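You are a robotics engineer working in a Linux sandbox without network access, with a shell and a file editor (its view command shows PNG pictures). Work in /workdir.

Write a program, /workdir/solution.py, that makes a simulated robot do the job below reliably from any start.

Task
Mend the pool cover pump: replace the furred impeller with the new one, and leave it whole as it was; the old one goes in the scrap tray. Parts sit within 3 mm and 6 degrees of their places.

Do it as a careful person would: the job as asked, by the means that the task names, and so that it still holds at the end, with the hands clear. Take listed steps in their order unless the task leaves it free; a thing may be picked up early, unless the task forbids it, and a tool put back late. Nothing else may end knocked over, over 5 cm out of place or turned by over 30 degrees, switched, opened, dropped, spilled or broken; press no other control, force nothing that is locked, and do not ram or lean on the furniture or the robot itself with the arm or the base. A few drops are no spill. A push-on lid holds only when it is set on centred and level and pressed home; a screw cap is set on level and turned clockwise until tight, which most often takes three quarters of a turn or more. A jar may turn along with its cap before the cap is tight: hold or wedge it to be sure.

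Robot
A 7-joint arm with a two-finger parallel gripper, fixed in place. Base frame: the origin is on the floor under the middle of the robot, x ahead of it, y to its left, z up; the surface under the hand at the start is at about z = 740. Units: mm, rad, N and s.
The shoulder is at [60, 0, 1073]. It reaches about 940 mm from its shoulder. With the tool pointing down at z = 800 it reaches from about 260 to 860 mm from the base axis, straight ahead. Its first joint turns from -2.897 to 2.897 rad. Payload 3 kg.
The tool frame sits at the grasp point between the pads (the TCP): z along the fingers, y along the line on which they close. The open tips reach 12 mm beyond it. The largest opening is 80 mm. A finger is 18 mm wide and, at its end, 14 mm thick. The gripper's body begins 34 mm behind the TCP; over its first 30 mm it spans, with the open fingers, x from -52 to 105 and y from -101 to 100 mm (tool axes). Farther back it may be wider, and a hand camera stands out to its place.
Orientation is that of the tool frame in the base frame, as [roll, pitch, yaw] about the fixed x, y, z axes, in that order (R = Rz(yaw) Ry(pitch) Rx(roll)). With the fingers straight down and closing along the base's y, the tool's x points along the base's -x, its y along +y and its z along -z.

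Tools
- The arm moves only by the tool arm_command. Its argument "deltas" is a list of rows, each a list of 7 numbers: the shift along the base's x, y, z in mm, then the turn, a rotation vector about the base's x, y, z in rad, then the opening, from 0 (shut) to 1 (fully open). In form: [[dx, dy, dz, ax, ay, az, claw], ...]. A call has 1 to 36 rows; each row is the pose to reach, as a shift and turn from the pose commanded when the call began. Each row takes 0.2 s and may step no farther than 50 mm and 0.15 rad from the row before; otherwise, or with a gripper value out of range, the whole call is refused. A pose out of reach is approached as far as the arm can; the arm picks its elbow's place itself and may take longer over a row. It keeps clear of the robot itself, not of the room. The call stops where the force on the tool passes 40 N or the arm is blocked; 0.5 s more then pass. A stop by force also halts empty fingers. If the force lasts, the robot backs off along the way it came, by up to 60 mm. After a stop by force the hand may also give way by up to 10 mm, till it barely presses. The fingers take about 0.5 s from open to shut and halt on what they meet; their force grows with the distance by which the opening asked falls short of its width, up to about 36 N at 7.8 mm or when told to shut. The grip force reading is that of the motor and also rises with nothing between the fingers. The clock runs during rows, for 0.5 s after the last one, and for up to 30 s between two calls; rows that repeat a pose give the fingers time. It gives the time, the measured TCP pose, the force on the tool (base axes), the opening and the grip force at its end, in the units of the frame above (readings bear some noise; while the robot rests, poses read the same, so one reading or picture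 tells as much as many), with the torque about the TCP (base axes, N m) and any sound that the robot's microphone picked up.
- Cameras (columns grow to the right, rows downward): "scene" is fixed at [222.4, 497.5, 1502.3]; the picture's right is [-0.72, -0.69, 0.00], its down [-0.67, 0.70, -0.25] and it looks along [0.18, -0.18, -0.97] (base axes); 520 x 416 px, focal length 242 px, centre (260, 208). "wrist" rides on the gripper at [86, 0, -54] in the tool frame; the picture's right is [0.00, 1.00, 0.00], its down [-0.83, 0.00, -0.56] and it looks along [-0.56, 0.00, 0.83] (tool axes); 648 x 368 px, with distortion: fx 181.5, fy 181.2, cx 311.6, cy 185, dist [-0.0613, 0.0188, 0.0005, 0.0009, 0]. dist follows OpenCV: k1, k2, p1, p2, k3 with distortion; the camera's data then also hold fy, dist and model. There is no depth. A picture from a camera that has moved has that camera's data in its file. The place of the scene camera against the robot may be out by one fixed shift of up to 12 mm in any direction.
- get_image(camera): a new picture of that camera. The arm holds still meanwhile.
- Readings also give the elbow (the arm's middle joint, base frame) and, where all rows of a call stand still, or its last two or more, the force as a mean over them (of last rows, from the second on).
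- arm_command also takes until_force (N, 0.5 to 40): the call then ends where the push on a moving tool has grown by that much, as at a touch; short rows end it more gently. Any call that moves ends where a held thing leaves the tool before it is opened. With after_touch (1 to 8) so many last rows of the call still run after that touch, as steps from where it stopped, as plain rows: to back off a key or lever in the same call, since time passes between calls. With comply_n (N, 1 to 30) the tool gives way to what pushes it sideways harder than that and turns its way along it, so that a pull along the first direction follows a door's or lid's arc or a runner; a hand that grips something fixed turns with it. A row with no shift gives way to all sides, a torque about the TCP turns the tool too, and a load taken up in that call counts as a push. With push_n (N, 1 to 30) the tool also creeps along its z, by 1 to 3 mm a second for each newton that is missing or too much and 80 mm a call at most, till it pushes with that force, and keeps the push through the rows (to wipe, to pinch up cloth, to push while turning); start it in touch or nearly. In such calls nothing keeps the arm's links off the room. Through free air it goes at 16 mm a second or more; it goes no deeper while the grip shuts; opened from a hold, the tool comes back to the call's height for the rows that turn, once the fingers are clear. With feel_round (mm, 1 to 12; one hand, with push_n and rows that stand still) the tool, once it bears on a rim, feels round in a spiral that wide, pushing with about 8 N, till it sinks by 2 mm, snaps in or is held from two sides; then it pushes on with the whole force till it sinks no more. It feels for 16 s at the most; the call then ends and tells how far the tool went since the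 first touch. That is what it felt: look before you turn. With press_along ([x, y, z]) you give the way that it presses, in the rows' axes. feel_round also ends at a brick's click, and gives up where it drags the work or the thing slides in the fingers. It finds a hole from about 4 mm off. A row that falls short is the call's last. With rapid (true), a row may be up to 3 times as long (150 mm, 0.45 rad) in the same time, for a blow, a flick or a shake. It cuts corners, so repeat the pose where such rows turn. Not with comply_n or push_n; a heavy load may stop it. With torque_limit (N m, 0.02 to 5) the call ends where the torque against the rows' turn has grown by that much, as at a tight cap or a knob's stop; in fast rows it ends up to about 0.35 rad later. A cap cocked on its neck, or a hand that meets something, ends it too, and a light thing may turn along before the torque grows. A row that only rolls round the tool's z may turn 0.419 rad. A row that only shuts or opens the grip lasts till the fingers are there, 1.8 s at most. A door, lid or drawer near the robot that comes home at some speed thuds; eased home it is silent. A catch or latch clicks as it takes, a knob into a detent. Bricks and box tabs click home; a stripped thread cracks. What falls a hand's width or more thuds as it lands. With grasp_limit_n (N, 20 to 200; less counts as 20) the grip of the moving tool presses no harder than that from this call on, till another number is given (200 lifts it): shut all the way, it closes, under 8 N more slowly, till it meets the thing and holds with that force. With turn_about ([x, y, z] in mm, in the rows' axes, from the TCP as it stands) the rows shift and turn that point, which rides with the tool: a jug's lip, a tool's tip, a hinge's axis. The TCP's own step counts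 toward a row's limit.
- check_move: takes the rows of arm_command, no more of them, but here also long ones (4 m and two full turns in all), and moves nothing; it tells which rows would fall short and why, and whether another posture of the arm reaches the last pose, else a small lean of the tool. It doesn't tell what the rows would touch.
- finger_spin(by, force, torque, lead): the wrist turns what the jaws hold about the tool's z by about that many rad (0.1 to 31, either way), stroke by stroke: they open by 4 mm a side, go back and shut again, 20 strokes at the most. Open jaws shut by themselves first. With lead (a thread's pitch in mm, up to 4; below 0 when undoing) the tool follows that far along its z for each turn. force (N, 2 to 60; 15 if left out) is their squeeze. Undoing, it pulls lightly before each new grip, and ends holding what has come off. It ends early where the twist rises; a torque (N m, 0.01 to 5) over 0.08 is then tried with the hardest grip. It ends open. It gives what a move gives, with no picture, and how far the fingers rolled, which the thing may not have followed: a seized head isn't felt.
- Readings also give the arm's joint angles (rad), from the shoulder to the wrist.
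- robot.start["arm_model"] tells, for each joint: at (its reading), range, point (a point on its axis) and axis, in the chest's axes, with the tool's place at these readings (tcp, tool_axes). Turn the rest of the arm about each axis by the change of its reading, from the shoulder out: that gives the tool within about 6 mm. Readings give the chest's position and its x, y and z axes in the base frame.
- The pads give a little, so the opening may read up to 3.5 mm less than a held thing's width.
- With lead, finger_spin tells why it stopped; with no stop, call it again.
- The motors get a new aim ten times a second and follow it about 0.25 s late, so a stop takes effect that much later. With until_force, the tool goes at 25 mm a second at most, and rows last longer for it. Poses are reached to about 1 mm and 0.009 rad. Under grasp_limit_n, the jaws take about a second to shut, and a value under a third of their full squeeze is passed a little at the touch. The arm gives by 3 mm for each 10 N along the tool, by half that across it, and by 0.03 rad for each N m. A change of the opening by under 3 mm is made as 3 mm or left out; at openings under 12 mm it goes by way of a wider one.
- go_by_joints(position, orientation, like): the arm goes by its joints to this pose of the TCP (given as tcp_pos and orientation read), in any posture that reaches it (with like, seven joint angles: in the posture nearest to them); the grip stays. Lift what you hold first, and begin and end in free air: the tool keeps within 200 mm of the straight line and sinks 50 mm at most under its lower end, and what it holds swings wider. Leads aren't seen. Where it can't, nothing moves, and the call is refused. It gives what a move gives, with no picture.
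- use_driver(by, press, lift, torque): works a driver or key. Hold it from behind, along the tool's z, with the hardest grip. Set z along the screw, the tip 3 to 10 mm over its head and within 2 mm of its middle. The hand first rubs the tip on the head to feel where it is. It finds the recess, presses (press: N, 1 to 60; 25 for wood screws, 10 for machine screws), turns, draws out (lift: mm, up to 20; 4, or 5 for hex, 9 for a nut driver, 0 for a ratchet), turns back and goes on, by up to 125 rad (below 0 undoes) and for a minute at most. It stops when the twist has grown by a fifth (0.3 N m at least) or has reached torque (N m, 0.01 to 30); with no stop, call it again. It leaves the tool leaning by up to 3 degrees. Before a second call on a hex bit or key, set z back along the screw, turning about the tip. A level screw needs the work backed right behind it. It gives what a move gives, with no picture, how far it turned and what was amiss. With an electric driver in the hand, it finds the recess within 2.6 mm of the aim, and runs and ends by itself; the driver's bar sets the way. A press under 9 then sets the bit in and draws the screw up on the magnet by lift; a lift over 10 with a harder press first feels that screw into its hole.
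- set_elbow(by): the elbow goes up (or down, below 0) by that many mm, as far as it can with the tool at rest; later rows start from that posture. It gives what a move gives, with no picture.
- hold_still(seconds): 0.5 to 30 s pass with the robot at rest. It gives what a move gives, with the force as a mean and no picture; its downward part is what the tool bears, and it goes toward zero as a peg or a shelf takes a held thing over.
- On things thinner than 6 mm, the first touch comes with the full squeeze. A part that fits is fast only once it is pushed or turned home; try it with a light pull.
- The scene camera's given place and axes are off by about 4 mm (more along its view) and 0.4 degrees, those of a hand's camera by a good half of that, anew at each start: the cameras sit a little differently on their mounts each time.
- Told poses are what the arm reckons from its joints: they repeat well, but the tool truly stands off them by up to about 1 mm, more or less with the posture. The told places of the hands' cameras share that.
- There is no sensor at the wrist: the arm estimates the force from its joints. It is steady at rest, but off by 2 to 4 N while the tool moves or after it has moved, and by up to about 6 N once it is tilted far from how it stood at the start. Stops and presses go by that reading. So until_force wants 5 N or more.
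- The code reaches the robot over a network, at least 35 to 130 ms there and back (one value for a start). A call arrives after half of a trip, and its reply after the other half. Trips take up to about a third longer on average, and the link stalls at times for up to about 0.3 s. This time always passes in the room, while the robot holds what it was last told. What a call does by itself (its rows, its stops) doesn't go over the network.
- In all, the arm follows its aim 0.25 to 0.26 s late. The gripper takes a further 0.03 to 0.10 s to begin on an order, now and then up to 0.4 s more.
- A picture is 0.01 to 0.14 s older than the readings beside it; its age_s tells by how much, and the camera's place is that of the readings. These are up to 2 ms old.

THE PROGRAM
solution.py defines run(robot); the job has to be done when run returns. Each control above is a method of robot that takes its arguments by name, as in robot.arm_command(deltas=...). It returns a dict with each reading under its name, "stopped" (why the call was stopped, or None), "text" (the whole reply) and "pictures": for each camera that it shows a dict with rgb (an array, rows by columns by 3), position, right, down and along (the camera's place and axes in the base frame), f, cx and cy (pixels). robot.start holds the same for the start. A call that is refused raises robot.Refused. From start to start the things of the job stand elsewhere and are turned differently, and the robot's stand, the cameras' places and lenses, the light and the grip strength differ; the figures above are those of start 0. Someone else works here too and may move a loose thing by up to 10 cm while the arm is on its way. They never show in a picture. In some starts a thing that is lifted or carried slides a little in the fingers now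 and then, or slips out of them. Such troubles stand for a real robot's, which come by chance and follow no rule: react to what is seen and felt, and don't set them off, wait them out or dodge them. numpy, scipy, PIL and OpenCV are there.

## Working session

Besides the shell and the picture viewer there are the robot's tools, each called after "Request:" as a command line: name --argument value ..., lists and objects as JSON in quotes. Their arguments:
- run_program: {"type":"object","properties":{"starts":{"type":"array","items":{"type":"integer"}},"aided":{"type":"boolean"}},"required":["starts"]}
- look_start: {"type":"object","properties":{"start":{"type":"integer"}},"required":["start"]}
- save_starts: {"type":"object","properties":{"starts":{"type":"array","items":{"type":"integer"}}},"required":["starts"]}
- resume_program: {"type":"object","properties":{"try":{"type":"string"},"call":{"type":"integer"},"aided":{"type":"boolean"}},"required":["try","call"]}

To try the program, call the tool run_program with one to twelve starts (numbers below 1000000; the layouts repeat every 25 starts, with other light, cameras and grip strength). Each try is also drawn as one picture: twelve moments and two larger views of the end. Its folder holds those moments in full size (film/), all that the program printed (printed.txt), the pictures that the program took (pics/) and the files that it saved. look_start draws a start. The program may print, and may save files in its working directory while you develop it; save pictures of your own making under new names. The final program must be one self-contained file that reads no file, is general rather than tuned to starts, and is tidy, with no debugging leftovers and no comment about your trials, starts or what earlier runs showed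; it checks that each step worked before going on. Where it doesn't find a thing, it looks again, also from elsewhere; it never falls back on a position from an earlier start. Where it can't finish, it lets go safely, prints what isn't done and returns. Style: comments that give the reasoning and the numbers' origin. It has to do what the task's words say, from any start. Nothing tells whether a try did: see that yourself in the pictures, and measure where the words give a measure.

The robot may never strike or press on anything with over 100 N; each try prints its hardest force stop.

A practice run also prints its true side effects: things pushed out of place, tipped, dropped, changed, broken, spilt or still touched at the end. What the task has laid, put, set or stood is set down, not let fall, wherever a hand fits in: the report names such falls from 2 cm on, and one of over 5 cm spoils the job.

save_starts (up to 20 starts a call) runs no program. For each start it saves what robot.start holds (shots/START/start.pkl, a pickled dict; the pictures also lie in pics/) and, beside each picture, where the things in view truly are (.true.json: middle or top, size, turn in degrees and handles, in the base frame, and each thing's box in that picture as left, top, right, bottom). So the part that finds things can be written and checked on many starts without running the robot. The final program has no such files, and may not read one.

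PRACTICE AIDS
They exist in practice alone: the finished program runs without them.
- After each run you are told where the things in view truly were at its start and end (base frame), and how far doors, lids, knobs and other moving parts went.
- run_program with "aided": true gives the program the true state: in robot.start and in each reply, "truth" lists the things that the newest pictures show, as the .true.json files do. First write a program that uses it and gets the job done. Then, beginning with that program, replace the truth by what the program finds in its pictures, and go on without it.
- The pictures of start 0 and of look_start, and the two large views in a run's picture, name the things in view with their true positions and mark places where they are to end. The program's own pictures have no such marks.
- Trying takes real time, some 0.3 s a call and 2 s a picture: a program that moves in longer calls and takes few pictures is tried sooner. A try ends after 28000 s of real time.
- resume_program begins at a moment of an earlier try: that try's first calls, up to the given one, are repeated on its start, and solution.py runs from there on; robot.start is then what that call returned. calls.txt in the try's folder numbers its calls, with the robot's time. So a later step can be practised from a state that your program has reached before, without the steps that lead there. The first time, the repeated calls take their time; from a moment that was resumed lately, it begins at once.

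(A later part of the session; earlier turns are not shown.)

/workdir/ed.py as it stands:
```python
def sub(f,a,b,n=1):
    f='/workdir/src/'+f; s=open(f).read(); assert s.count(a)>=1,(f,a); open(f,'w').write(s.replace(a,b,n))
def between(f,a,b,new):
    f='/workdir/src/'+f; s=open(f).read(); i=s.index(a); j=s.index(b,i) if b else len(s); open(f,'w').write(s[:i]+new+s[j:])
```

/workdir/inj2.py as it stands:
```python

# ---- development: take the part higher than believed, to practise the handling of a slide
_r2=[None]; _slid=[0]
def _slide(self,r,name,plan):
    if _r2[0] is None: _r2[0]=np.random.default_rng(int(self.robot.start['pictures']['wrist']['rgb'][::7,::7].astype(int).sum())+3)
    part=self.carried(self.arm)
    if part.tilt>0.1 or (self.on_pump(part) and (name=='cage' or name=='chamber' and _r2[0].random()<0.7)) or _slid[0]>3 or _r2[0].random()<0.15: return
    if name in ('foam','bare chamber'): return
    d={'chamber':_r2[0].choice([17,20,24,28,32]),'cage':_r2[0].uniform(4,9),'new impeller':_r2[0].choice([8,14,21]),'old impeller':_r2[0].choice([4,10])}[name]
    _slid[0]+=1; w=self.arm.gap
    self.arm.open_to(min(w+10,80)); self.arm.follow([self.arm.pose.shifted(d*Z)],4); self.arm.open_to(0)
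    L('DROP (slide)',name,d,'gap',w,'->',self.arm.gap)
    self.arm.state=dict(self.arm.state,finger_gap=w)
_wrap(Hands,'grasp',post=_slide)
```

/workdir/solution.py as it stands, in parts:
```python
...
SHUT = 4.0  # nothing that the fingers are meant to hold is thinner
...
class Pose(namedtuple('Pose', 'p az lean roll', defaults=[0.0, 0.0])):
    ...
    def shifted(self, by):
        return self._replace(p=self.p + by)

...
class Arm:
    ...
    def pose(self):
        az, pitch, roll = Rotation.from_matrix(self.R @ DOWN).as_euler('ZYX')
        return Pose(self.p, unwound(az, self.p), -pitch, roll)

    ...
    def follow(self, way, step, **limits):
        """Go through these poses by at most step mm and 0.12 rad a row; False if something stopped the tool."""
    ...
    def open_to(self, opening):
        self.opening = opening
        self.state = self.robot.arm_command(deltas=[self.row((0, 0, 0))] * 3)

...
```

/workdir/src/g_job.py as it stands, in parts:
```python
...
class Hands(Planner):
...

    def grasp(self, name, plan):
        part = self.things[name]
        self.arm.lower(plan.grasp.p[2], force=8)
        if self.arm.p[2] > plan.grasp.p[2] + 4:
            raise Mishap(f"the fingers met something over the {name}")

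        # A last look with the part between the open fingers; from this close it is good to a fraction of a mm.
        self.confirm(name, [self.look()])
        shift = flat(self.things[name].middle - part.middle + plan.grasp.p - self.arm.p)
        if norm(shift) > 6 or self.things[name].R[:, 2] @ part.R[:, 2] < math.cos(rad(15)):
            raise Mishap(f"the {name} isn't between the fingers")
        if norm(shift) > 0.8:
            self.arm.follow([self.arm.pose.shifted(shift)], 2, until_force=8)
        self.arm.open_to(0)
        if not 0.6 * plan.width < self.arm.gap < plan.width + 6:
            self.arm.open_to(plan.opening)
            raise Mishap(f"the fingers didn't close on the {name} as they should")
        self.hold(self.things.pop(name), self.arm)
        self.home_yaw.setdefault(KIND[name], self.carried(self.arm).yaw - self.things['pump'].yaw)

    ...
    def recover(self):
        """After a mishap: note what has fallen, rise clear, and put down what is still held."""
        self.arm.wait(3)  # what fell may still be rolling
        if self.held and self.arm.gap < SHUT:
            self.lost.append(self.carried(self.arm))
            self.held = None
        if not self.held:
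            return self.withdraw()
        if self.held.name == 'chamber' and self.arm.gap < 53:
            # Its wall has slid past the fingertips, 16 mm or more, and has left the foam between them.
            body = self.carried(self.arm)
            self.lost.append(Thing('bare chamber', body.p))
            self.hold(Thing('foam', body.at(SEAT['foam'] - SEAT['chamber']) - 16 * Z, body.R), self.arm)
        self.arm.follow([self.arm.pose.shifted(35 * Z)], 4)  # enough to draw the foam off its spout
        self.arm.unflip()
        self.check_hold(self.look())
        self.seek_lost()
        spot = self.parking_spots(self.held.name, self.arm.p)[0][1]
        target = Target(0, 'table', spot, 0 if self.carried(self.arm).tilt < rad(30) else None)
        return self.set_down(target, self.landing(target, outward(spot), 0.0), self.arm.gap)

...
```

```bash
cd /workdir; cat src/b_view.py src/c_fit.py src/d_search.py; cat res.py lg.sh
```

```text
# ------------------------------------------------------------------ pictures
# Mean and spread of (brightness, blueness, greenness) of each material, relative to the table's wood.
TONES = {
    TABLE: ((0.90, 0.00, 0.000), (0.17, 0.030, 0.010)),
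    BLACK: ((0.14, 0.12, -0.020), (0.10, 0.200, 0.040)),
    BLUE: ((0.44, 1.04, -0.060), (0.14, 0.190, 0.030)),
    CYAN: ((0.45, 1.12, 0.045), (0.13, 0.130, 0.030)),
    RED: ((0.48, -1.03, -0.460), (0.18, 0.190, 0.080)),
    ORANGE: ((0.64, -0.46, 0.020), (0.25, 0.130, 0.025)),
    BROWN: ((0.21, -0.56, 0.100), (0.13, 0.110, 0.040)),
    RUST: ((0.13, -0.45, -0.130), (0.07, 0.180, 0.070)),
    WHITE: ((0.85, 0.08, -0.004), (0.32, 0.030, 0.010)),
    GREY: ((0.54, 0.18, -0.024), (0.17, 0.065, 0.015)),
}


class View:
    """One picture of the hand camera. mount is the camera's correction (shift, turn), shared by all views."""

    def __init__(self, picture, hand, mount):
        self.rgb = picture['rgb'].astype(np.float32)
        self.told_eye = np.array(picture['position'], float)
        self.told_axes = np.stack([picture[k] for k in ('right', 'down', 'along')], axis=1)
        self.f = np.array([picture['f'], picture.get('fy', picture['f'])])
        self.centre = np.array([picture['cx'], picture['cy']]) - 0.5  # cx, cy count from the first pixel's corner
        self.dist = np.array(picture.get('dist', np.zeros(5)), float)
        self.hand, self.mount = hand, mount

    @property
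    def eye(self):
        return self.told_eye + self.told_axes @ self.mount[:3]

    @property
    def axes(self):
        return self.told_axes @ turn(self.mount[3:])

    def project(self, points):
        q = (points - self.eye) @ self.axes
        # Points beside or behind the camera are put far outside the picture.
        x, y = (np.clip(q[..., k] / np.maximum(q[..., 2], 1e-3), -4, 4) for k in (0, 1))
        k1, k2, p1, p2, k3 = self.dist
        r2 = x * x + y * y
        scale = 1 + r2 * (k1 + r2 * (k2 + r2 * k3))
        bent = np.stack([x * scale + 2 * p1 * x * y + p2 * (r2 + 2 * x * x),
                         y * scale + 2 * p2 * x * y + p1 * (r2 + 2 * y * y)], axis=-1)
        return bent * self.f + self.centre

    def rays(self, pixels):
        bent = ((pixels - self.centre) / self.f).reshape(-1, 1, 2)
        straight = cv2.undistortPointsIter(bent, np.eye(3), self.dist, None, None, (cv2.TERM_CRITERIA_COUNT, 20, 0))
        return unit(np.c_[straight.reshape(-1, 2), np.ones(len(bent))]) @ self.axes.T

    def inside(self, pixels, margin=3):
        rows, columns = self.rgb.shape[:2]
        return ((pixels > margin) & (pixels < np.array([columns, rows]) - 1 - margin)).all(axis=-1)

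    def sample(self, pixels):
        return cv2.remap(self.rgb, pixels.astype(np.float32), None, cv2.INTER_LINEAR, borderMode=cv2.BORDER_REPLICATE)

    def grid(self, step):
        rows, columns = self.rgb.shape[:2]
        return np.stack(np.meshgrid(np.arange(0., columns, step), np.arange(0., rows, step)), axis=-1).reshape(-1, 2)

    @cached_property
    def tones(self):
        """Brightness, blueness and greenness of each pixel, all relative to the table's colour."""
        rays = self.rays(self.grid(8))
        below = self.rgb[::8, ::8].reshape(-1, 3)[(rays[:, 2] < -0.3) & (cast([self.hand], self.eye, rays)[1] != MASK)]
        light = below.mean(axis=1) + 1
        tint = below / light[:, None]
        # The table fills most of the picture, so its tint is the commonest one: close in on it.
        usual = np.median(tint, axis=0)
        for width in (0.1, 0.05):
            alike = np.abs(tint - usual).max(axis=1) <= max(width, np.abs(tint - usual).max(axis=1).min())
            usual = np.median(tint[alike], axis=0)
        wood = np.float32(usual * np.percentile(light[alike], 60))  # over the median, since some of it is in shadow
        red, green, blue = cv2.split(cv2.GaussianBlur(self.rgb, (0, 0), 0.6) / wood)
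        level = (red + green + blue) / 3
        return np.stack([level, (blue - red) / (level + 0.2), (green - (red + blue) / 2) / (level + 0.2)], axis=-1)

    @cached_property
    def fits(self):
        """For each material and pixel, how well the colour suits it: 1 at its mean, near 0 far from it."""
        return np.stack([(1 + (((self.tones - np.float32(mean)) / np.float32(spread)) ** 2).sum(axis=-1) / 6) ** -4
                         for mean, spread in TONES.values()])

    def rather(self, colour, other, pixels):
        """From -1 to 1: do these pixels show colour rather than other?"""
        rows, columns = self.rgb.shape[:2]
        u = np.clip(np.rint(pixels[..., 0]).astype(int), 0, columns - 1)
        v = np.clip(np.rint(pixels[..., 1]).astype(int), 0, rows - 1)
        one, two = self.fits[colour, v, u], self.fits[other, v, u]
        return (one - two) / (one + two + 0.004)


def find_edges(view, thing, scene, span):
    """Seek the thing's colour borders in the picture, up to span pixels to either side of where they should be.

    Gives, for each point on them: its place, the direction across the border (scaled to pixels per mm), how many
    pixels that way the border was found, and how clearly (0 to 1).
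    """
    eye, pieces = view.eye, []
    for solid, centre, axes in thing.solids():
        local, along = outline(solid, (eye - centre) @ axes, 2.5 * norm(centre - eye) / view.f[0])
        pieces.append((centre + local @ axes.T, along @ axes.T, np.full(len(local), id(solid))))
    points, tangents, owners = (np.concatenate(column) for column in zip(*pieces))
    distance, pixels = norm(points - eye, axis=1), view.project(points)

    # A border counts if its solid shows on just one side of it, with another colour on the other side.
    across = unit(np.cross(tangents, points - eye))
    nudge = across * (1.3 * distance / view.f[0])[:, None]
    (depth_a, colour_a, owner_a), (depth_b, colour_b, owner_b) = (
        cast([thing, *scene, view.hand], eye, unit(points + s * nudge - eye)) for s in (-1, 1))
    mine = owner_a == owners
    own, other = np.where(mine, colour_a, colour_b), np.where(mine, colour_b, colour_a)
    across = np.where(mine[:, None], across, -across)
    keep = ((mine != (owner_b == owners)) & (own != other) & view.inside(pixels, span + 2)
            & (np.minimum(depth_a, depth_b) > distance - 14))
    # Against the leaflet a border is as good as against the table, but not against the fingers.
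    keep &= ~np.isin(np.where(mine, owner_b, owner_a), [id(solid) for solid in view.hand.shape.solids])
    other = np.where(other == MASK, TABLE, other)
    points, tangents, across, own, other, pixels = (a[keep] for a in (points, tangents, across, own, other, pixels))
    if not len(points):
        return points, across, np.zeros(0), np.zeros(0)

    lengthwise = unit(view.project(points + 0.1 * tangents) - pixels)
    outward = (view.project(points + 0.1 * across) - pixels) / 0.1
    outward -= lengthwise * (outward * lengthwise).sum(axis=1, keepdims=True)
    offsets = np.arange(-span - 2, span + 2.1, 0.5)
    line = pixels[:, None] + unit(outward)[:, None] * offsets[:, None]
    profile = sum(view.sample(line + k * lengthwise[:, None]) for k in (-1, 0, 1)) / 3
    slope = norm(profile[:, 6:-2] - profile[:, 2:-6], axis=-1)
    suits, offsets = view.rather(own[:, None], other[:, None], line), offsets[4:-4]
    # Of the slope's peaks, take the one that is steep, near, and has the right colours 2 pixels to either side.
    score = slope * (1.25 + suits[:, :-8]) * (1.25 - suits[:, 8:]) * np.exp(-(offsets / (1.2 * span)) ** 2)
    score *= np.pad((slope[:, 1:-1] >= slope[:, :-2]) & (slope[:, 1:-1] > slope[:, 2:]), ((0, 0), (1, 1)))
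    rows, best = np.arange(len(points)), np.maximum(np.argmax(score, axis=1), 1)
    before, top, after = (slope[rows, best + k] for k in (-1, 0, 1))
    found = offsets[best] + np.clip(0.25 * (before - after) / np.minimum(before - 2 * top + after, -1e-6), -0.5, 0.5)
    return points, across * norm(outward, axis=1)[:, None], found, score[rows, best] / (score[rows, best] + 50)


def fit(thing, scene, views, spread, spans=(6, 4, 3, 2), calibrate=False):
    """Move the thing till its outline lies on the pictures' edges; gives the share of the outline that was found.

    spread tells how far its pose may be off: mm along, then degrees about x, y and z. With calibrate, the camera's
    mount (off by some 2.5 mm and 0.25 degrees, says the robot's data) is fitted along with it.
    """
    size, mount = 12 if calibrate else 6, views[0].mount
    stiffness = np.r_[spread[:3], np.radians(spread[3:]), [2.5] * 3, [rad(0.25)] * 3][:size] ** -2.0
    total, support = np.r_[np.zeros(6), mount], 0.0
    for span in spans:
        pivot, pieces = thing.middle, []
        for view in views:
            points, across, found, clear = find_edges(view, thing, scene, span)
            pieces.append((np.hstack([across, np.cross(points - pivot, across), -across @ view.axes,
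                                      -np.cross(points - view.eye, across) @ view.axes])[:, :size], found, clear))
        rows, found, clear = (np.concatenate(column) for column in zip(*pieces))
        if len(found) < 12:
            return 0.0
        step = np.zeros(size)
        for tolerance in np.geomspace(span / 2, max(0.6, span / 6), 5):  # least squares that weeds out strays
            weight = clear / (1 + ((found - rows @ step) / tolerance) ** 2)
            step = np.linalg.solve(rows.T @ (rows * weight[:, None]) + np.diag(stiffness),
                                   rows.T @ (weight * found) - stiffness * total[:size])
        total[:size] += step
        mount[:] = total[6:]
        thing.p = pivot + step[:3] + turn(step[3:6]) @ (thing.p - pivot)
        thing.R = turn(step[3:6]) @ thing.R
        # The pictures are good to about 1.2 pixels, the shapes to about 0.7 mm.
        allowed = np.maximum(1.2, 0.7 * norm(rows[:, :3], axis=1))
        support = np.mean((np.abs(found - rows @ step) < allowed) & (clear > 0.3))
    return support


def align_vanes(thing, view):
    """Turn an impeller about its axis till the edges of its six vanes lie where the picture changes most."""
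    level = np.sqrt(view.rgb.mean(axis=2) + 10)  # so that edges in the shade count as well
    change = cv2.GaussianBlur(np.hypot(cv2.Sobel(level, -1, 1, 0), cv2.Sobel(level, -1, 0, 1)), (0, 0), 0.7)
    vane = [(r, 52) for r in range(8, 21, 2)] + [(20.5, z) for z in range(43, 52, 2)] + [(14, 42), (17, 42)]
    local = np.array([r * heading(rad(a)) + z * Z for a in range(0, 360, 60) for r, z in vane])
    angles, scores = np.radians(range(-30, 30, 2)), []
    for angle in angles:
        trial = Thing(thing.name, thing.p, thing.R @ turn(Z, angle))
        points = trial.p + local @ trial.R.T
        seen = cast([trial, view.hand], view.eye, unit(points - view.eye))[0] > norm(points - view.eye, axis=1) - 4
        found = cv2.remap(change, view.project(points)[None].astype(np.float32), None, cv2.INTER_LINEAR)[0]
        scores.append(found @ seen / max(seen.sum(), 1))
    thing.R = thing.R @ turn(Z, angles[np.argmax(np.roll(scores, 1) + 2 * np.array(scores) + np.roll(scores, -1))])


# ------------------------------------------------------------------ finding things
# The colours that tell each thing from afar.
CUES = {'pump': (BLUE,), 'tray': (RED,), 'holder': (ORANGE,), 'print': (BLACK,),
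        'cage': (BLACK,), 'chamber': (CYAN,), 'bare chamber': (GREY,), 'foam': (CYAN,),
        'old impeller': (BROWN,), 'new impeller': (BLACK, WHITE)}
# The tilts (degrees) at which each part's outline lets it rest on the table.
RESTS = {'cage': (0, 90, 141, 180), 'chamber': (0, 90, 180), 'bare chamber': (0, 90, 121, 180), 'foam': (0, 90),
         'old impeller': (0, 74, 150), 'new impeller': (0, 74, 150)}
PALE = (TABLE, WHITE, GREY)


class Backdrop:
    """What a view would show of the known things alone; only a departure from that speaks for one more."""

    def __init__(self, view, scene):
        self.view = view
        size = view.rgb[::2, ::2].shape[:2]
        depth, colour, _ = cast([*scene, view.hand], view.eye, view.rays(view.grid(2)))
        self.depth, self.colour = depth.reshape(size), colour.reshape(size)

    def evidence(self, points, colour):
        """From -1 to 1 for each point: is it there, in that colour? Also whether that would show plainly."""
        pixels = self.view.project(points)
        u = np.clip(np.rint(pixels[..., 0] / 2).astype(int), 0, self.depth.shape[1] - 1)
        v = np.clip(np.rint(pixels[..., 1] / 2).astype(int), 0, self.depth.shape[0] - 1)
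        behind = self.colour[v, u]
        seen = (self.view.inside(pixels) & (behind != MASK) & (behind != colour)
                & (norm(points - self.view.eye, axis=-1) < self.depth[v, u] + 4))
        plain = seen & ~(np.isin(colour, PALE) & np.isin(behind, PALE))
        return self.view.rather(colour, np.where(seen, behind, TABLE), pixels) * seen, plain


def crosswise(points, eye):
    """Two directions at right angles to the line of sight."""
    side = unit(np.cross(points - eye, Z + 0.01 * X))
    return side, unit(np.cross(points - eye, side))


def surface(thing, eye, count):
    """Evenly spread points (from count by count rays) on what faces the eye, their colours, and the area of each."""
    size, (side, up) = thing.shape.radius, crosswise(thing.middle, eye)
    a, b = (g.reshape(-1, 1) for g in np.meshgrid(*[np.linspace(-size, size, count)] * 2))
    rays = unit(thing.middle + a * side + b * up - eye)
    depth, colour, _ = cast([thing], eye, rays)
    hit = np.isfinite(depth)
    return eye + rays[hit] * depth[hit, None], colour[hit], (2 * size / count) ** 2


def merit(thing, backdrops, shifts=np.zeros((1, 3)), count=60):
    """The area that speaks for the thing less that against it, at each shift of its place."""
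    total = 0
    for backdrop in backdrops:
        points, colours, area = surface(thing, backdrop.view.eye, count)
        total += backdrop.evidence(points + shifts[:, None], colours)[0].sum(axis=1) * area
    return total


def agreement(thing, backdrops):
    """From -1 to 1: do the pictures have the thing's colours where those would show plainly?"""
    good = shown = 0.0
    for backdrop in backdrops:
        points, colours, _ = surface(thing, backdrop.view.eye, 60)
        evidence, plain = backdrop.evidence(points, colours)
        good += evidence @ plain / max(len(points), 1)
        shown += plain.sum() / max(len(points), 1)
    return good / max(shown, 0.12)  # a mere glimpse proves little


def likely_places(colour, size, height, count, backdrops, scene, centre, radius):
    """Up to count places round centre where the views show a lone patch of that colour, size and height."""
    steps = np.arange(-radius, radius + 1, np.clip(size / 2, 5, 12))
    places = centre[:2] + np.stack(np.meshgrid(steps, steps), axis=-1).reshape(-1, 2)
    places = np.c_[places, ground(scene, places) + height]
    score = np.zeros(len(places))
    for backdrop in backdrops:
        side, up = crosswise(places, backdrop.view.eye)
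        ring = np.stack([math.cos(a) * side + math.sin(a) * up for a in np.radians(range(0, 360, 60))])
        core = backdrop.evidence(places + 0.55 * size * ring, colour)[0]
        rim = backdrop.evidence(places + 2.2 * size * ring, colour)[0]
        score += (np.maximum(core + 0.5, -0.3) * (core != 0) - 1.2 * np.maximum(rim, 0)).mean(axis=0)
    found = []
    while len(found) < count and score.max() > 0.3:
        found.append(places[np.argmax(score)])
        score[norm((places - found[-1])[:, :2], axis=1) < 25 + size] = 0
    return found


def guesses(like, tilts, backdrops, scene, centre, radius):
    """For each tilt and each likely place, the thing in the turns and shifts that suit the views best."""
    shifts = np.array([(a, b, 0) for a in range(-20, 21, 4) for b in range(-20, 21, 4)], float)
    for colour, tilt in itertools.product(CUES[like.name], tilts):
        patch = next(solid for solid in like.shape.solids if solid.colour == colour)
        model = Thing(like.name, np.zeros(3), turn(Y, rad(tilt)), like.shape)
        height = (model.R @ patch.centre)[2] - (model.lowest if tilt else 0)
        turns = range(0, 360, 15) if like.name in FIXTURES or 0 < tilt < 180 else (0,)
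        count = 8 if like.name == 'print' else 3  # the leaflet has several dark prints
        for place in likely_places(colour, patch.half[1], height, count, backdrops, scene, centre, radius):
            trials = []
            for angle in turns:
                axes = turn(Z, rad(angle)) @ model.R
                thing = Thing(like.name, place - axes @ patch.centre, axes, like.shape)
                merits = merit(thing, backdrops, shifts, 26)
                thing.p += shifts[np.argmax(merits)]
                trials.append((merits.max(), thing))
            # The second and third best get a chance too, since a pale end hardly shows on the table.
            yield from (trial for trial in sorted(trials, key=lambda trial: -trial[0])[:3] if trial[0] > 0)


def can_be(thing, scene):
    """A part is neither sunk in the table nor afloat."""
    low = thing.lowest - TABLE_Z
    return thing.name in FIXTURES or -6 < low < 9 or low > 0 and not all(thing.clears(other, 9) for other in scene)


def best_fit(trials, backdrops, scene, spread, expected=False):
    """Fit each trial pose and give the one that the views bear out best, or None if they bear out none."""
    best, best_value, views = None, 0, [backdrop.view for backdrop in backdrops]
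    for thing in trials:
        support = fit(thing, scene, views, spread)
        if 'impeller' in thing.name and support > 0.35:
            align_vanes(thing, min(views, key=lambda view: norm(view.eye - thing.p)))
            support = fit(thing, scene, views, spread, (3, 2))
        value = max(merit(thing, backdrops)[0], 1) * support ** 3
        if value > best_value and support > 0.45 and can_be(thing, [*scene, views[0].hand]):
            # Shade can hide a third of a right outline, and a chance likeness matches up to half. Where the thing is
            # expected, one kind of evidence will do: a white wheel has little colour, a black cage few clear edges.
            colours = agreement(thing, backdrops)
            if (support > 0.62 and colours > (-0.1 if expected or support > 0.82 else 0.3)
                    or expected and colours > 0.7):
                best, best_value = thing, value
    return best


def spread_of(thing):
    return (8, 8, 0.3, 0.02, 0.02, 12) if thing.name in FIXTURES else (8, 8, 5, 4, 4, 12)


def search(like, views, scene, centre, radius, hints=(), leaning=False):
    """A thing like this within about radius of centre, or near one of the hinted poses; None if none shows."""
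    where = [Backdrop(view, scene) for view in views], scene, centre, radius
    trials = list(guesses(like, RESTS.get(like.name, (0,)), *where))
    if leaning and like.name in RESTS:  # a fallen part may have come to rest against something, at any tilt
        trials += sorted(guesses(like, (25, 50, 105, 125, 165), *where), key=lambda trial: -trial[0])[:10]
    return best_fit([*hints, *(thing for _, thing in trials)], where[0], scene, spread_of(like))
import sys,glob,re
for d in sorted(glob.glob('/workdir/runs/%s*'%sys.argv[1]),key=lambda d:int(d.split('start')[-1])):
    L=open(d+'/log.txt').read().split('\n')
    ev=[l[:150] for l in L if re.search('!!|FIND|NOT CONF|NO PLAN|DROP|move to|SHOVE|blocked|passed|MISSING|is_in False|Trace',l)]
    print(d.split('/')[-1],L[-2][:40]); [print('   ',e) for e in ev[:int(sys.argv[2]) if len(sys.argv)>2 else 8]]
#!/bin/bash
# lg.sh run [pattern]: the log without the routine lines
for d in /workdir/runs/$1*; do echo "== $d"; grep -E "${2:-!!|FIND|NOT CONF|is_in|snap|thud|mount|END|check_move|left the tool|passed|Trace}" $d/log.txt | sed -e 's/the force on the tool changed by as much as was asked; the commanded pose now lies on the r[a-z]* \[\]/TOUCH/' | cut -c1-${3:-170}; done
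```

```bash
cd /workdir; cat > /tmp/e1.py <<'EOF'
from ed import *
f='src/g_job.py'
sub(f,'''    def grasp(self, name, plan):
        part = self.things[name]
''','''    def shut_on(self, name):
        """The full grip would squash the foam's hole shut. That has 4 mm of play, so it is only nipped by 3 mm."""
        self.arm.open_to(46.5 if name == 'foam' else 0)

    def grasp(self, name, plan):
        part = self.things[name]
''')
sub(f,'''        self.arm.open_to(0)
        if not 0.6''','''        self.shut_on(name)
        if not 0.6''')
sub(f,'''        if self.held and self.arm.gap < SHUT:
''','''        if self.held and self.arm.opening:
            self.arm.open_to(0)  # only a squeeze tells whether the foam is still there
        if self.held and self.arm.gap < SHUT:
''')
sub(f,'''        self.arm.follow([self.arm.pose.shifted(35 * Z)], 4)  # enough''','''        self.shut_on(self.held.name)
        self.arm.follow([self.arm.pose.shifted(35 * Z)], 4)  # enough''')
EOF
python /tmp/e1.py; ./mk.sh dev inj2.py; grep -n "shut_on" solution.py
```

```text
Traceback (most recent call last):
  File "/tmp/e1.py", line 3, in <module>
    sub(f,'''    def grasp(self, name, plan):
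    ~~~^^^^^^^^^^^^^^^^^^^^^^^^^^^^^^^^^^^^^^
  File "/workdir/ed.py", line 2, in sub
    f='/workdir/src/'+f; s=open(f).read(); assert s.count(a)>=1,(f,a); open(f,'w').write(s.replace(a,b,n))
                           ~~~~^^^
FileNotFoundError: [Errno 2] No such file or directory: '/workdir/src/src/g_job.py'
```

Request:
run_program --starts '[0,2,7,13,16,19]' --aided true

```text
start 0: the program ran to its end; ended at 408 s after 191 calls; force stops 0; side effects: none; picture: runs/035_start0/film.png
truly, at the start (base frame, mm): pool cover pump middle [449.0, 645.0, 787.0], turned 11.0 degrees; new impeller middle [276.0, 437.0, 770.0], turned -153.0 degrees; filter foam middle [440.0, 644.0, 874.0], turned 11.0 degrees; pump chamber middle [440.0, 644.0, 858.0], turned 11.0 degrees; strainer cage middle [440.0, 644.0, 871.0], turned 11.0 degrees; scrap top [240.0, 750.0, 744.0], turned -45.0 degrees; impeller holder middle [537.0, 439.0, 756.0], turned -45.0 degrees
truly, at the end (base frame, mm): pool cover pump middle [450.0, 645.0, 787.0], turned 11.0 degrees; new impeller middle [441.0, 644.0, 825.0], turned -168.0 degrees; filter foam middle [670.0, 198.0, 785.0], turned -31.0 degrees; pump chamber middle [670.0, 198.0, 770.0], turned -31.0 degrees; strainer cage middle [267.0, 587.0, 782.0], turned 22.0 degrees; furred impeller middle [242.0, 750.0, 775.0], turned 46.0 degrees; scrap top [240.0, 750.0, 744.0], turned -45.0 degrees; impeller holder middle [537.0, 439.0, 756.0], turned -45.0 degrees
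the part has slipped; trying again
the part has slipped; trying again
Stopped: I can't find the bare chamber. Not done: refit the chamber; refit its foam if that came off; refit the cage; see that the old impeller is still in the tray.

start 2: the program ran to its end; ended at 525 s after 269 calls; force stops 0; side effects: cp foam on the floor; picture: runs/035_start2/film.png
truly, at the start (base frame, mm): pool cover pump middle [528.0, 648.0, 787.0], turned -44.0 degrees; new impeller middle [357.0, 622.0, 770.0], turned -63.0 degrees; filter foam middle [522.0, 655.0, 874.0], turned -44.0 degrees; pump chamber middle [522.0, 655.0, 858.0], turned -44.0 degrees; strainer cage middle [522.0, 655.0, 871.0], turned -44.0 degrees; scrap top [240.0, 750.0, 744.0], turned -45.0 degrees; impeller holder middle [537.0, 438.0, 756.0], turned -45.0 degrees
truly, at the end (base frame, mm): pool cover pump middle [528.0, 648.0, 787.0], turned -44.0 degrees; filter foam middle [280.0, -188.0, 12.0], turned -20.0 degrees; pump chamber middle [521.0, 654.0, 858.0], turned -77.0 degrees; strainer cage middle [415.0, 417.0, 782.0], turned -49.0 degrees; furred impeller middle [242.0, 749.0, 775.0], turned -13.0 degrees; scrap top [240.0, 750.0, 744.0], turned -45.0 degrees; impeller holder middle [537.0, 438.0, 756.0], turned -45.0 degrees
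the part has slipped; trying again
the fingers didn't close on the foam as they should; trying again
the fingers didn't close on the foam as they should; trying again
the arm didn't get there (out of reach); trying again
Stopped: I can't find the foam. Not done: refit its foam if that came off; refit the cage; see that the old impeller is still in the tray.

start 7: the program ran to its end; ended at 452 s after 229 calls; force stops 1, the hardest at 44 N; side effects: none; picture: runs/035_start7/film.png
truly, at the start (base frame, mm): pool cover pump middle [620.0, 564.0, 787.0], turned -22.0 degrees; new impeller middle [552.0, 287.0, 770.0], turned -34.0 degrees; filter foam middle [611.0, 567.0, 874.0], turned -22.0 degrees; pump chamber middle [611.0, 567.0, 858.0], turned -22.0 degrees; strainer cage middle [611.0, 567.0, 871.0], turned -22.0 degrees; scrap top [311.0, 679.0, 744.0], turned -45.0 degrees
truly, at the end (base frame, mm): pool cover pump middle [620.0, 563.0, 787.0], turned -22.0 degrees; new impeller middle [612.0, 567.0, 825.0], turned -23.0 degrees; filter foam middle [513.0, 300.0, 785.0], turned -56.0 degrees; pump chamber middle [514.0, 300.0, 770.0], turned -55.0 degrees; strainer cage middle [490.0, 517.0, 782.0], turned -10.0 degrees; furred impeller middle [312.0, 678.0, 775.0], turned -21.0 degrees; scrap top [311.0, 679.0, 744.0], turned -45.0 degrees
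the part has slipped; trying again
the part has slipped; trying again
the arm didn't get there (out of reach); trying again
the arm didn't get there (out of reach); trying again
the arm didn't get there (out of reach); trying again
the arm didn't get there (out of reach); trying again
the arm didn't get there (stopped in row 3: the force on the tool passed its limit at 44 N (the readings are from after the stop); the commanded pose is now the measured one); trying again
the arm didn't get there (out of reach); trying again
the arm didn't get there (out of reach); trying again
the arm didn't get there (out of reach); trying again
Stopped: the arm didn't get there (out of reach). Not done: refit the chamber; refit its foam if that came off; refit the cage; see that the old impeller is still in the tray.

start 13: the program ran to its end; ended at 815 s after 409 calls; force stops 0; side effects: none; picture: runs/035_start13/film.png
truly, at the start (base frame, mm): pool cover pump middle [644.0, 503.0, 787.0], turned -114.0 degrees; new impeller middle [614.0, 253.0, 780.0], turned 138.0 degrees; filter foam middle [648.0, 511.0, 874.0], turned -114.0 degrees; strainer cage middle [648.0, 511.0, 871.0], turned -114.0 degrees; scrap top [452.0, 537.0, 744.0], turned -45.0 degrees
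truly, at the end (base frame, mm): pool cover pump middle [644.0, 503.0, 787.0], turned -114.0 degrees; new impeller middle [648.0, 511.0, 825.0], turned 128.0 degrees; filter foam middle [439.0, 375.0, 752.0], turned -107.0 degrees; pump chamber middle [766.0, 114.0, 768.0], turned -81.0 degrees; strainer cage middle [527.0, 253.0, 779.0], turned 48.0 degrees; furred impeller middle [453.0, 538.0, 775.0], turned -96.0 degrees; scrap top [452.0, 537.0, 744.0], turned -45.0 degrees
the part has slipped; trying again
the part has slipped; trying again
something is in the bare chamber's way; trying again
something is in the bare chamber's way; trying again
something is in the bare chamber's way; trying again
something is in the bare chamber's way; trying again
something is in the bare chamber's way; trying again
the part has slipped; trying again
the bare chamber isn't between the fingers; trying again
something is in the bare chamber's way; trying again
the bare chamber isn't between the fingers; trying again
something is in the bare chamber's way; trying again
Stopped: something is in the bare chamber's way. Not done: refit the chamber; refit its foam if that came off; refit the cage; see that the old impeller is still in the tray.

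start 16: the program ran to its end; ended at 626 s after 369 calls; force stops 0; side effects: none; picture: runs/035_start16/film.png
truly, at the start (base frame, mm): pool cover pump middle [325.0, 596.0, 787.0], turned -72.0 degrees; new impeller middle [370.0, 453.0, 770.0], turned 89.0 degrees; filter foam middle [322.0, 604.0, 874.0], turned -72.0 degrees; pump chamber middle [322.0, 604.0, 858.0], turned -72.0 degrees; strainer cage middle [322.0, 604.0, 871.0], turned -72.0 degrees; scrap top [205.0, 785.0, 744.0], turned -45.0 degrees
truly, at the end (base frame, mm): pool cover pump middle [323.0, 595.0, 787.0], turned -72.0 degrees; filter foam middle [389.0, 458.0, 752.0], turned -110.0 degrees; pump chamber middle [321.0, 604.0, 858.0], turned -154.0 degrees; strainer cage middle [121.0, 672.0, 782.0], turned -77.0 degrees; furred impeller middle [205.0, 783.0, 775.0], turned -10.0 degrees; scrap top [205.0, 785.0, 744.0], turned -45.0 degrees
the part has slipped; trying again
the part has slipped; trying again
the fingers didn't close on the foam as they should; trying again
the fingers didn't close on the foam as they should; trying again
the fingers didn't close on the foam as they should; trying again
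the fingers didn't close on the foam as they should; trying again
the fingers didn't close on the foam as they should; trying again
the fingers didn't close on the foam as they should; trying again
the fingers didn't close on the foam as they should; trying again
the fingers didn't close on the foam as they should; trying again
the fingers didn't close on the foam as they should; trying again
the fingers didn't close on the foam as they should; trying again
Stopped: the fingers didn't close on the foam as they should. Not done: refit its foam if that came off; refit the cage; see that the old impeller is still in the tray.

start 19: the program ran to its end; ended at 490 s after 275 calls; force stops 0; side effects: none; picture: runs/035_start19/film.png
truly, at the start (base frame, mm): pool cover pump middle [457.0, 583.0, 787.0], turned -46.0 degrees; new impeller middle [617.0, 548.0, 770.0], turned -76.0 degrees; filter foam middle [451.0, 589.0, 874.0], turned -46.0 degrees; strainer cage middle [451.0, 590.0, 871.0], turned -46.0 degrees; scrap top [276.0, 714.0, 744.0], turned -45.0 degrees
truly, at the end (base frame, mm): pool cover pump middle [457.0, 583.0, 787.0], turned -46.0 degrees; filter foam middle [583.0, 264.0, 752.0], turned -49.0 degrees; pump chamber middle [451.0, 590.0, 858.0], turned -83.0 degrees; strainer cage middle [451.0, 590.0, 871.0], turned -46.0 degrees; furred impeller middle [264.0, 716.0, 761.0], turned -9.0 degrees; scrap top [270.0, 712.0, 744.0], turned -46.0 degrees
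the part has slipped; trying again
the part has slipped; trying again
the part has slipped; trying again
the part has slipped; trying again
the arm didn't get there (stopped in row 11: the held thing left the tool; the commanded pose is now the measured one); trying again
The pump is mended.
```

```bash
cd /workdir; sed -i "s#f='src/g_job.py'#f='g_job.py'#" /tmp/e1.py; python /tmp/e1.py; grep -n shut_on src/g_job.py; for s in 0 19; do echo == $s; grep -n -A200 -m1 "DROP (slide) chamber" runs/035_start$s/log.txt | cut -c1-190 | head -60; done
```

```text
256:    def shut_on(self, name):
273:        self.shut_on(name)
437:        self.shut_on(self.held.name)
== 0
70: 252.7 DROP (slide) chamber 24 gap 57.4 -> 50.0
71- 254.6 !! #137 lift Mishap('the part has slipped')
72- 260.6  v32 hold [ 4.7 -0.1 18.1] foam p[413.8 455.3 823.7] tilt0 yaw4 ERR[-2.2 -2.7  1.4] true tilt 0 yaw 4.0 gap 50.0
73- 260.6 FIND bare chamber
74- 371.4 !! #177 find Stuck("I can't find the bare chamber")
75- 386.8  v47 hold [ 9.7 -0.7 13.9] foam p[ 450.6   -4.  1066.1] tilt7 yaw-29 ERR[-6.8 -2.7  5.7] true tilt 0 yaw -29.0 gap 50.0
76- 394.5  v48 hold [ 9.5 -0.8 13.8] foam p[659.9 194.2 779.6] tilt7 yaw-31 ERR[-6.5 -2.4  6.2] true tilt 0 yaw -31.0 gap 50.0
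77- 396.1    move to [668.1 197.7 778.9] az-0 l7 ended [670.6 198.3 791.8] az0 l7 [0.791, 0.744, -0.471, 1.901, 0.641, 0.508, -0.419] []
78- 396.1 !! #184 travel Mishap("the arm didn't get there (out of reach)")
79- 396.1    #185 stopped in row 2: TOUCH [] z 791.6 F [-0.5, 1.0, 3.3] gap 49.7
80- 397.1    #186 stopped in row 2: TOUCH [] z 791.6 F [-1.6, -0.4, 2.3] gap 49.7
81- 408.4 END cpu 102 pics 48
== 19
80: 296.6 DROP (slide) chamber 24 gap 57.3 -> 49.3
81- 298.5 !! #161 lift Mishap('the part has slipped')
82- 304.4  v37 hold [ 4.2  0.  19.6] foam p[435.6 371.6 821.8] tilt0 yaw-58 ERR[-2.4 -2.4  0.5] true tilt 0 yaw -58.0 gap 49.3
83- 304.4 FIND bare chamber
84- 312.8    #170  ['heard: thud'] z 888.5 F [-1.1, 1.7, -0.2] gap 49.3
85- 346.0 !! #183 travel Mishap('the part has slipped')
86- 351.9  v44 hold [ 4.2  0.  19.6] foam p[445.2 351.5 901.5] tilt0 yaw-21 ERR[-0.8 -4.5  1.2] true tilt 1 yaw -8.0 gap 28.3
87- 351.9 FIND bare chamber
88- 363.5  v47 keep bare chamber p[444.8 347.8 740.6] tilt0 yaw0 ERR[-1.2  0.8  0.6] true tilt 0 yaw -41.0
89- 369.9  v48 hold [ 4.2  0.  19.6] foam p[598.1 278.7 776.6] tilt0 yaw-76 ERR[-5.  -2.2  1.3] true tilt 1 yaw -63.0 gap 28.3
90- 373.9    #198 stopped in row 8: TOUCH [] z 760.8 F [0.2, 0.8, 2.6] gap 28.3
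91- 378.6  v49 NOT CONFIRMED foam foam p[597.7 280.  741.2] tilt0 yaw-76 ERR[ -4.3  -1.9 -46.1] true tilt 0 yaw -62.0
92- 378.6 FIND foam
93- 381.8    #206 stopped in row 11: the held thing left the tool ['heard: thud'] z 961.1 F [0.7, 1.4, 0.5] gap 40.3
94- 384.3    move to [571.2 286.  961.1] az-42 l0 ended [581.7 267.4 961.1] az9 l-0 [0.164, 0.255, 0.321, 2.049, -0.103, 0.855, -0.091] []
95- 384.3 !! #206 travel Mishap("the arm didn't get there (stopped in row 11: the held thing left the tool; the commanded pose is now the measured one)")
96- 391.0 HANDLE #209 bare chamber pump 
97- 391.0  plan bare chamber [444.9 348.  768. ] az20 l0 w 57 79 -> pump 0 [449.7 590.6 855.7] az-41 l0
98- 395.7  v51 keep bare chamber p[444.9 348.  740.7] tilt1 yaw0 ERR[-1.3  0.7  0.7] true tilt 0 yaw -41.0
99- 395.7  plan bare chamber [444.9 348.1 768. ] az20 l0 w 57 79 -> pump 0 [449.7 590.6 855.7] az-41 l-0
100- 402.3  v52 keep bare chamber p[444.6 348.5 739.6] tilt2 yaw-0 ERR[-1.9  0.8 -0.4] true tilt 0 yaw -41.0
101- 404.6  picked bare chamber [ 0.3  0.2 28. ] gap 57.4
102- 412.2  v53 hold [ 1.5  1.5 27.5] bare chamber p[448.1 592.  904.7] tilt1 yaw-47 ERR[-1.1  0.9  0.7] true tilt 1 yaw -83.0 gap 57.1
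103- 414.1  v54 hold [ 1.8  1.9 27.1] bare chamber p[449.  590.3 874. ] tilt0 yaw-47 ERR[-2.   1.3  1. ] true tilt 1 yaw -83.0 gap 57.1
104- 414.1  v54 keep pump p[449.7 590.7 739.8] tilt0 yaw-46 ERR[-1.   1.2  0.3] true tilt 0 yaw -46.0
105- 419.1    #228 stopped in row 6: TOUCH [] z 857.5 F [-1.8, -0.3, 1.9] gap 57.1
106- 420.9    #229 stopped in row 3: TOUCH [] z 857.5 F [-1.8, -0.2, 2.4] gap 57.1
107- 425.9    #234  ['heard: snap'] z 855.5 F [-9.8, -9.4, 25.1] gap 57.0
108- 428.7  is_in True foot [-0.7  0.3  0.6] F [-4.3, -0.5, 3.9]
109- 431.7  v55 keep pump p[449.7 590.1 739.9] tilt0 yaw-46 ERR[-1.   0.6  0.4] true tilt 0 yaw -46.0
110- 431.7  v55 keep bare chamber p[449.6 590.2 828.3] tilt0 yaw-47 ERR[-1.6  0.2  0.3] true tilt 0 yaw -83.0
111- 431.7 HANDLE #238 cage pump 
112- 431.7  plan cage [322.8 469.9 822.5] az-0 l10 w 21 43 -> pump 0 [449.8 590.2 910.4] az-0 l10
113- 437.1  v56 keep cage p[322.8 470.6 738.9] tilt0 yaw-42 ERR[-1.3  1.6 -0.6] true tilt 0 yaw -42.0
114- 437.1  plan cage [322.4 470.1 822.5] az-0 l10 w 21 43 -> pump 0 [449.8 590.2 910.4] az-0 l10
115- 442.9  v57 keep cage p[322.8 471.1 739.1] tilt0 yaw-42 ERR[-1.3  1.8 -0.4] true tilt 0 yaw -42.0
116- 444.5  picked cage [14.4  0.6 81. ] gap 21.0
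117- 450.7  v58 hold [14.1  1.2 81.5] cage p[448.4 591.2 905. ] tilt1 yaw-46 ERR[-0.2  2.3 -0.5] true tilt 0 yaw -47.0 gap 21.0
118- 452.2  v59 hold [14.5  1.5 81.8] cage p[449.  590.4 905.4] tilt1 yaw-46 ERR[-0.6  2.2 -1.1] true tilt 0 yaw -47.0 gap 21.0
119- 452.2  v59 keep pump p[449.8 590.6 740. ] tilt0 yaw-46 ERR[-0.9  1.1  0.5] true tilt 0 yaw -46.0
120- 458.3    #256 stopped in row 7: TOUCH [] z 911.3 F [-1.3, 1.5, 1.9] gap 21.0
121- 463.4    #260  ['heard: snap'] z 909.9 F [-2.7, -1.3, 19.2] gap 21.0
122- 466.1  is_in True foot [ 0.7  1.7 -1.2] F [0.4, 4.2, 1.3]
123- 468.7  v60 keep pump p[449.9 591.  740.1] tilt0 yaw-46 ERR[-0.8  1.5  0.6] true tilt 0 yaw -46.0
124- 468.7  v60 keep cage p[450.6 591.6 826.3] tilt0 yaw-46 ERR[-0.7  1.6 -2.2] true tilt 0 yaw -46.0
125- 479.9  v62 keep tray p[271.7 714.4 738.1] tilt0 yaw-45 ERR[ 1.7  2.4 -1.9] true tilt None yaw -46.0
126- 479.9  v62 keep old impeller p[273.5 743.5 750.7] tilt71 yaw-112 ERR[ 0.   0.2 -0.5] true tilt 74 yaw -9.0
127- 490.3 END cpu 104 pics 62
```

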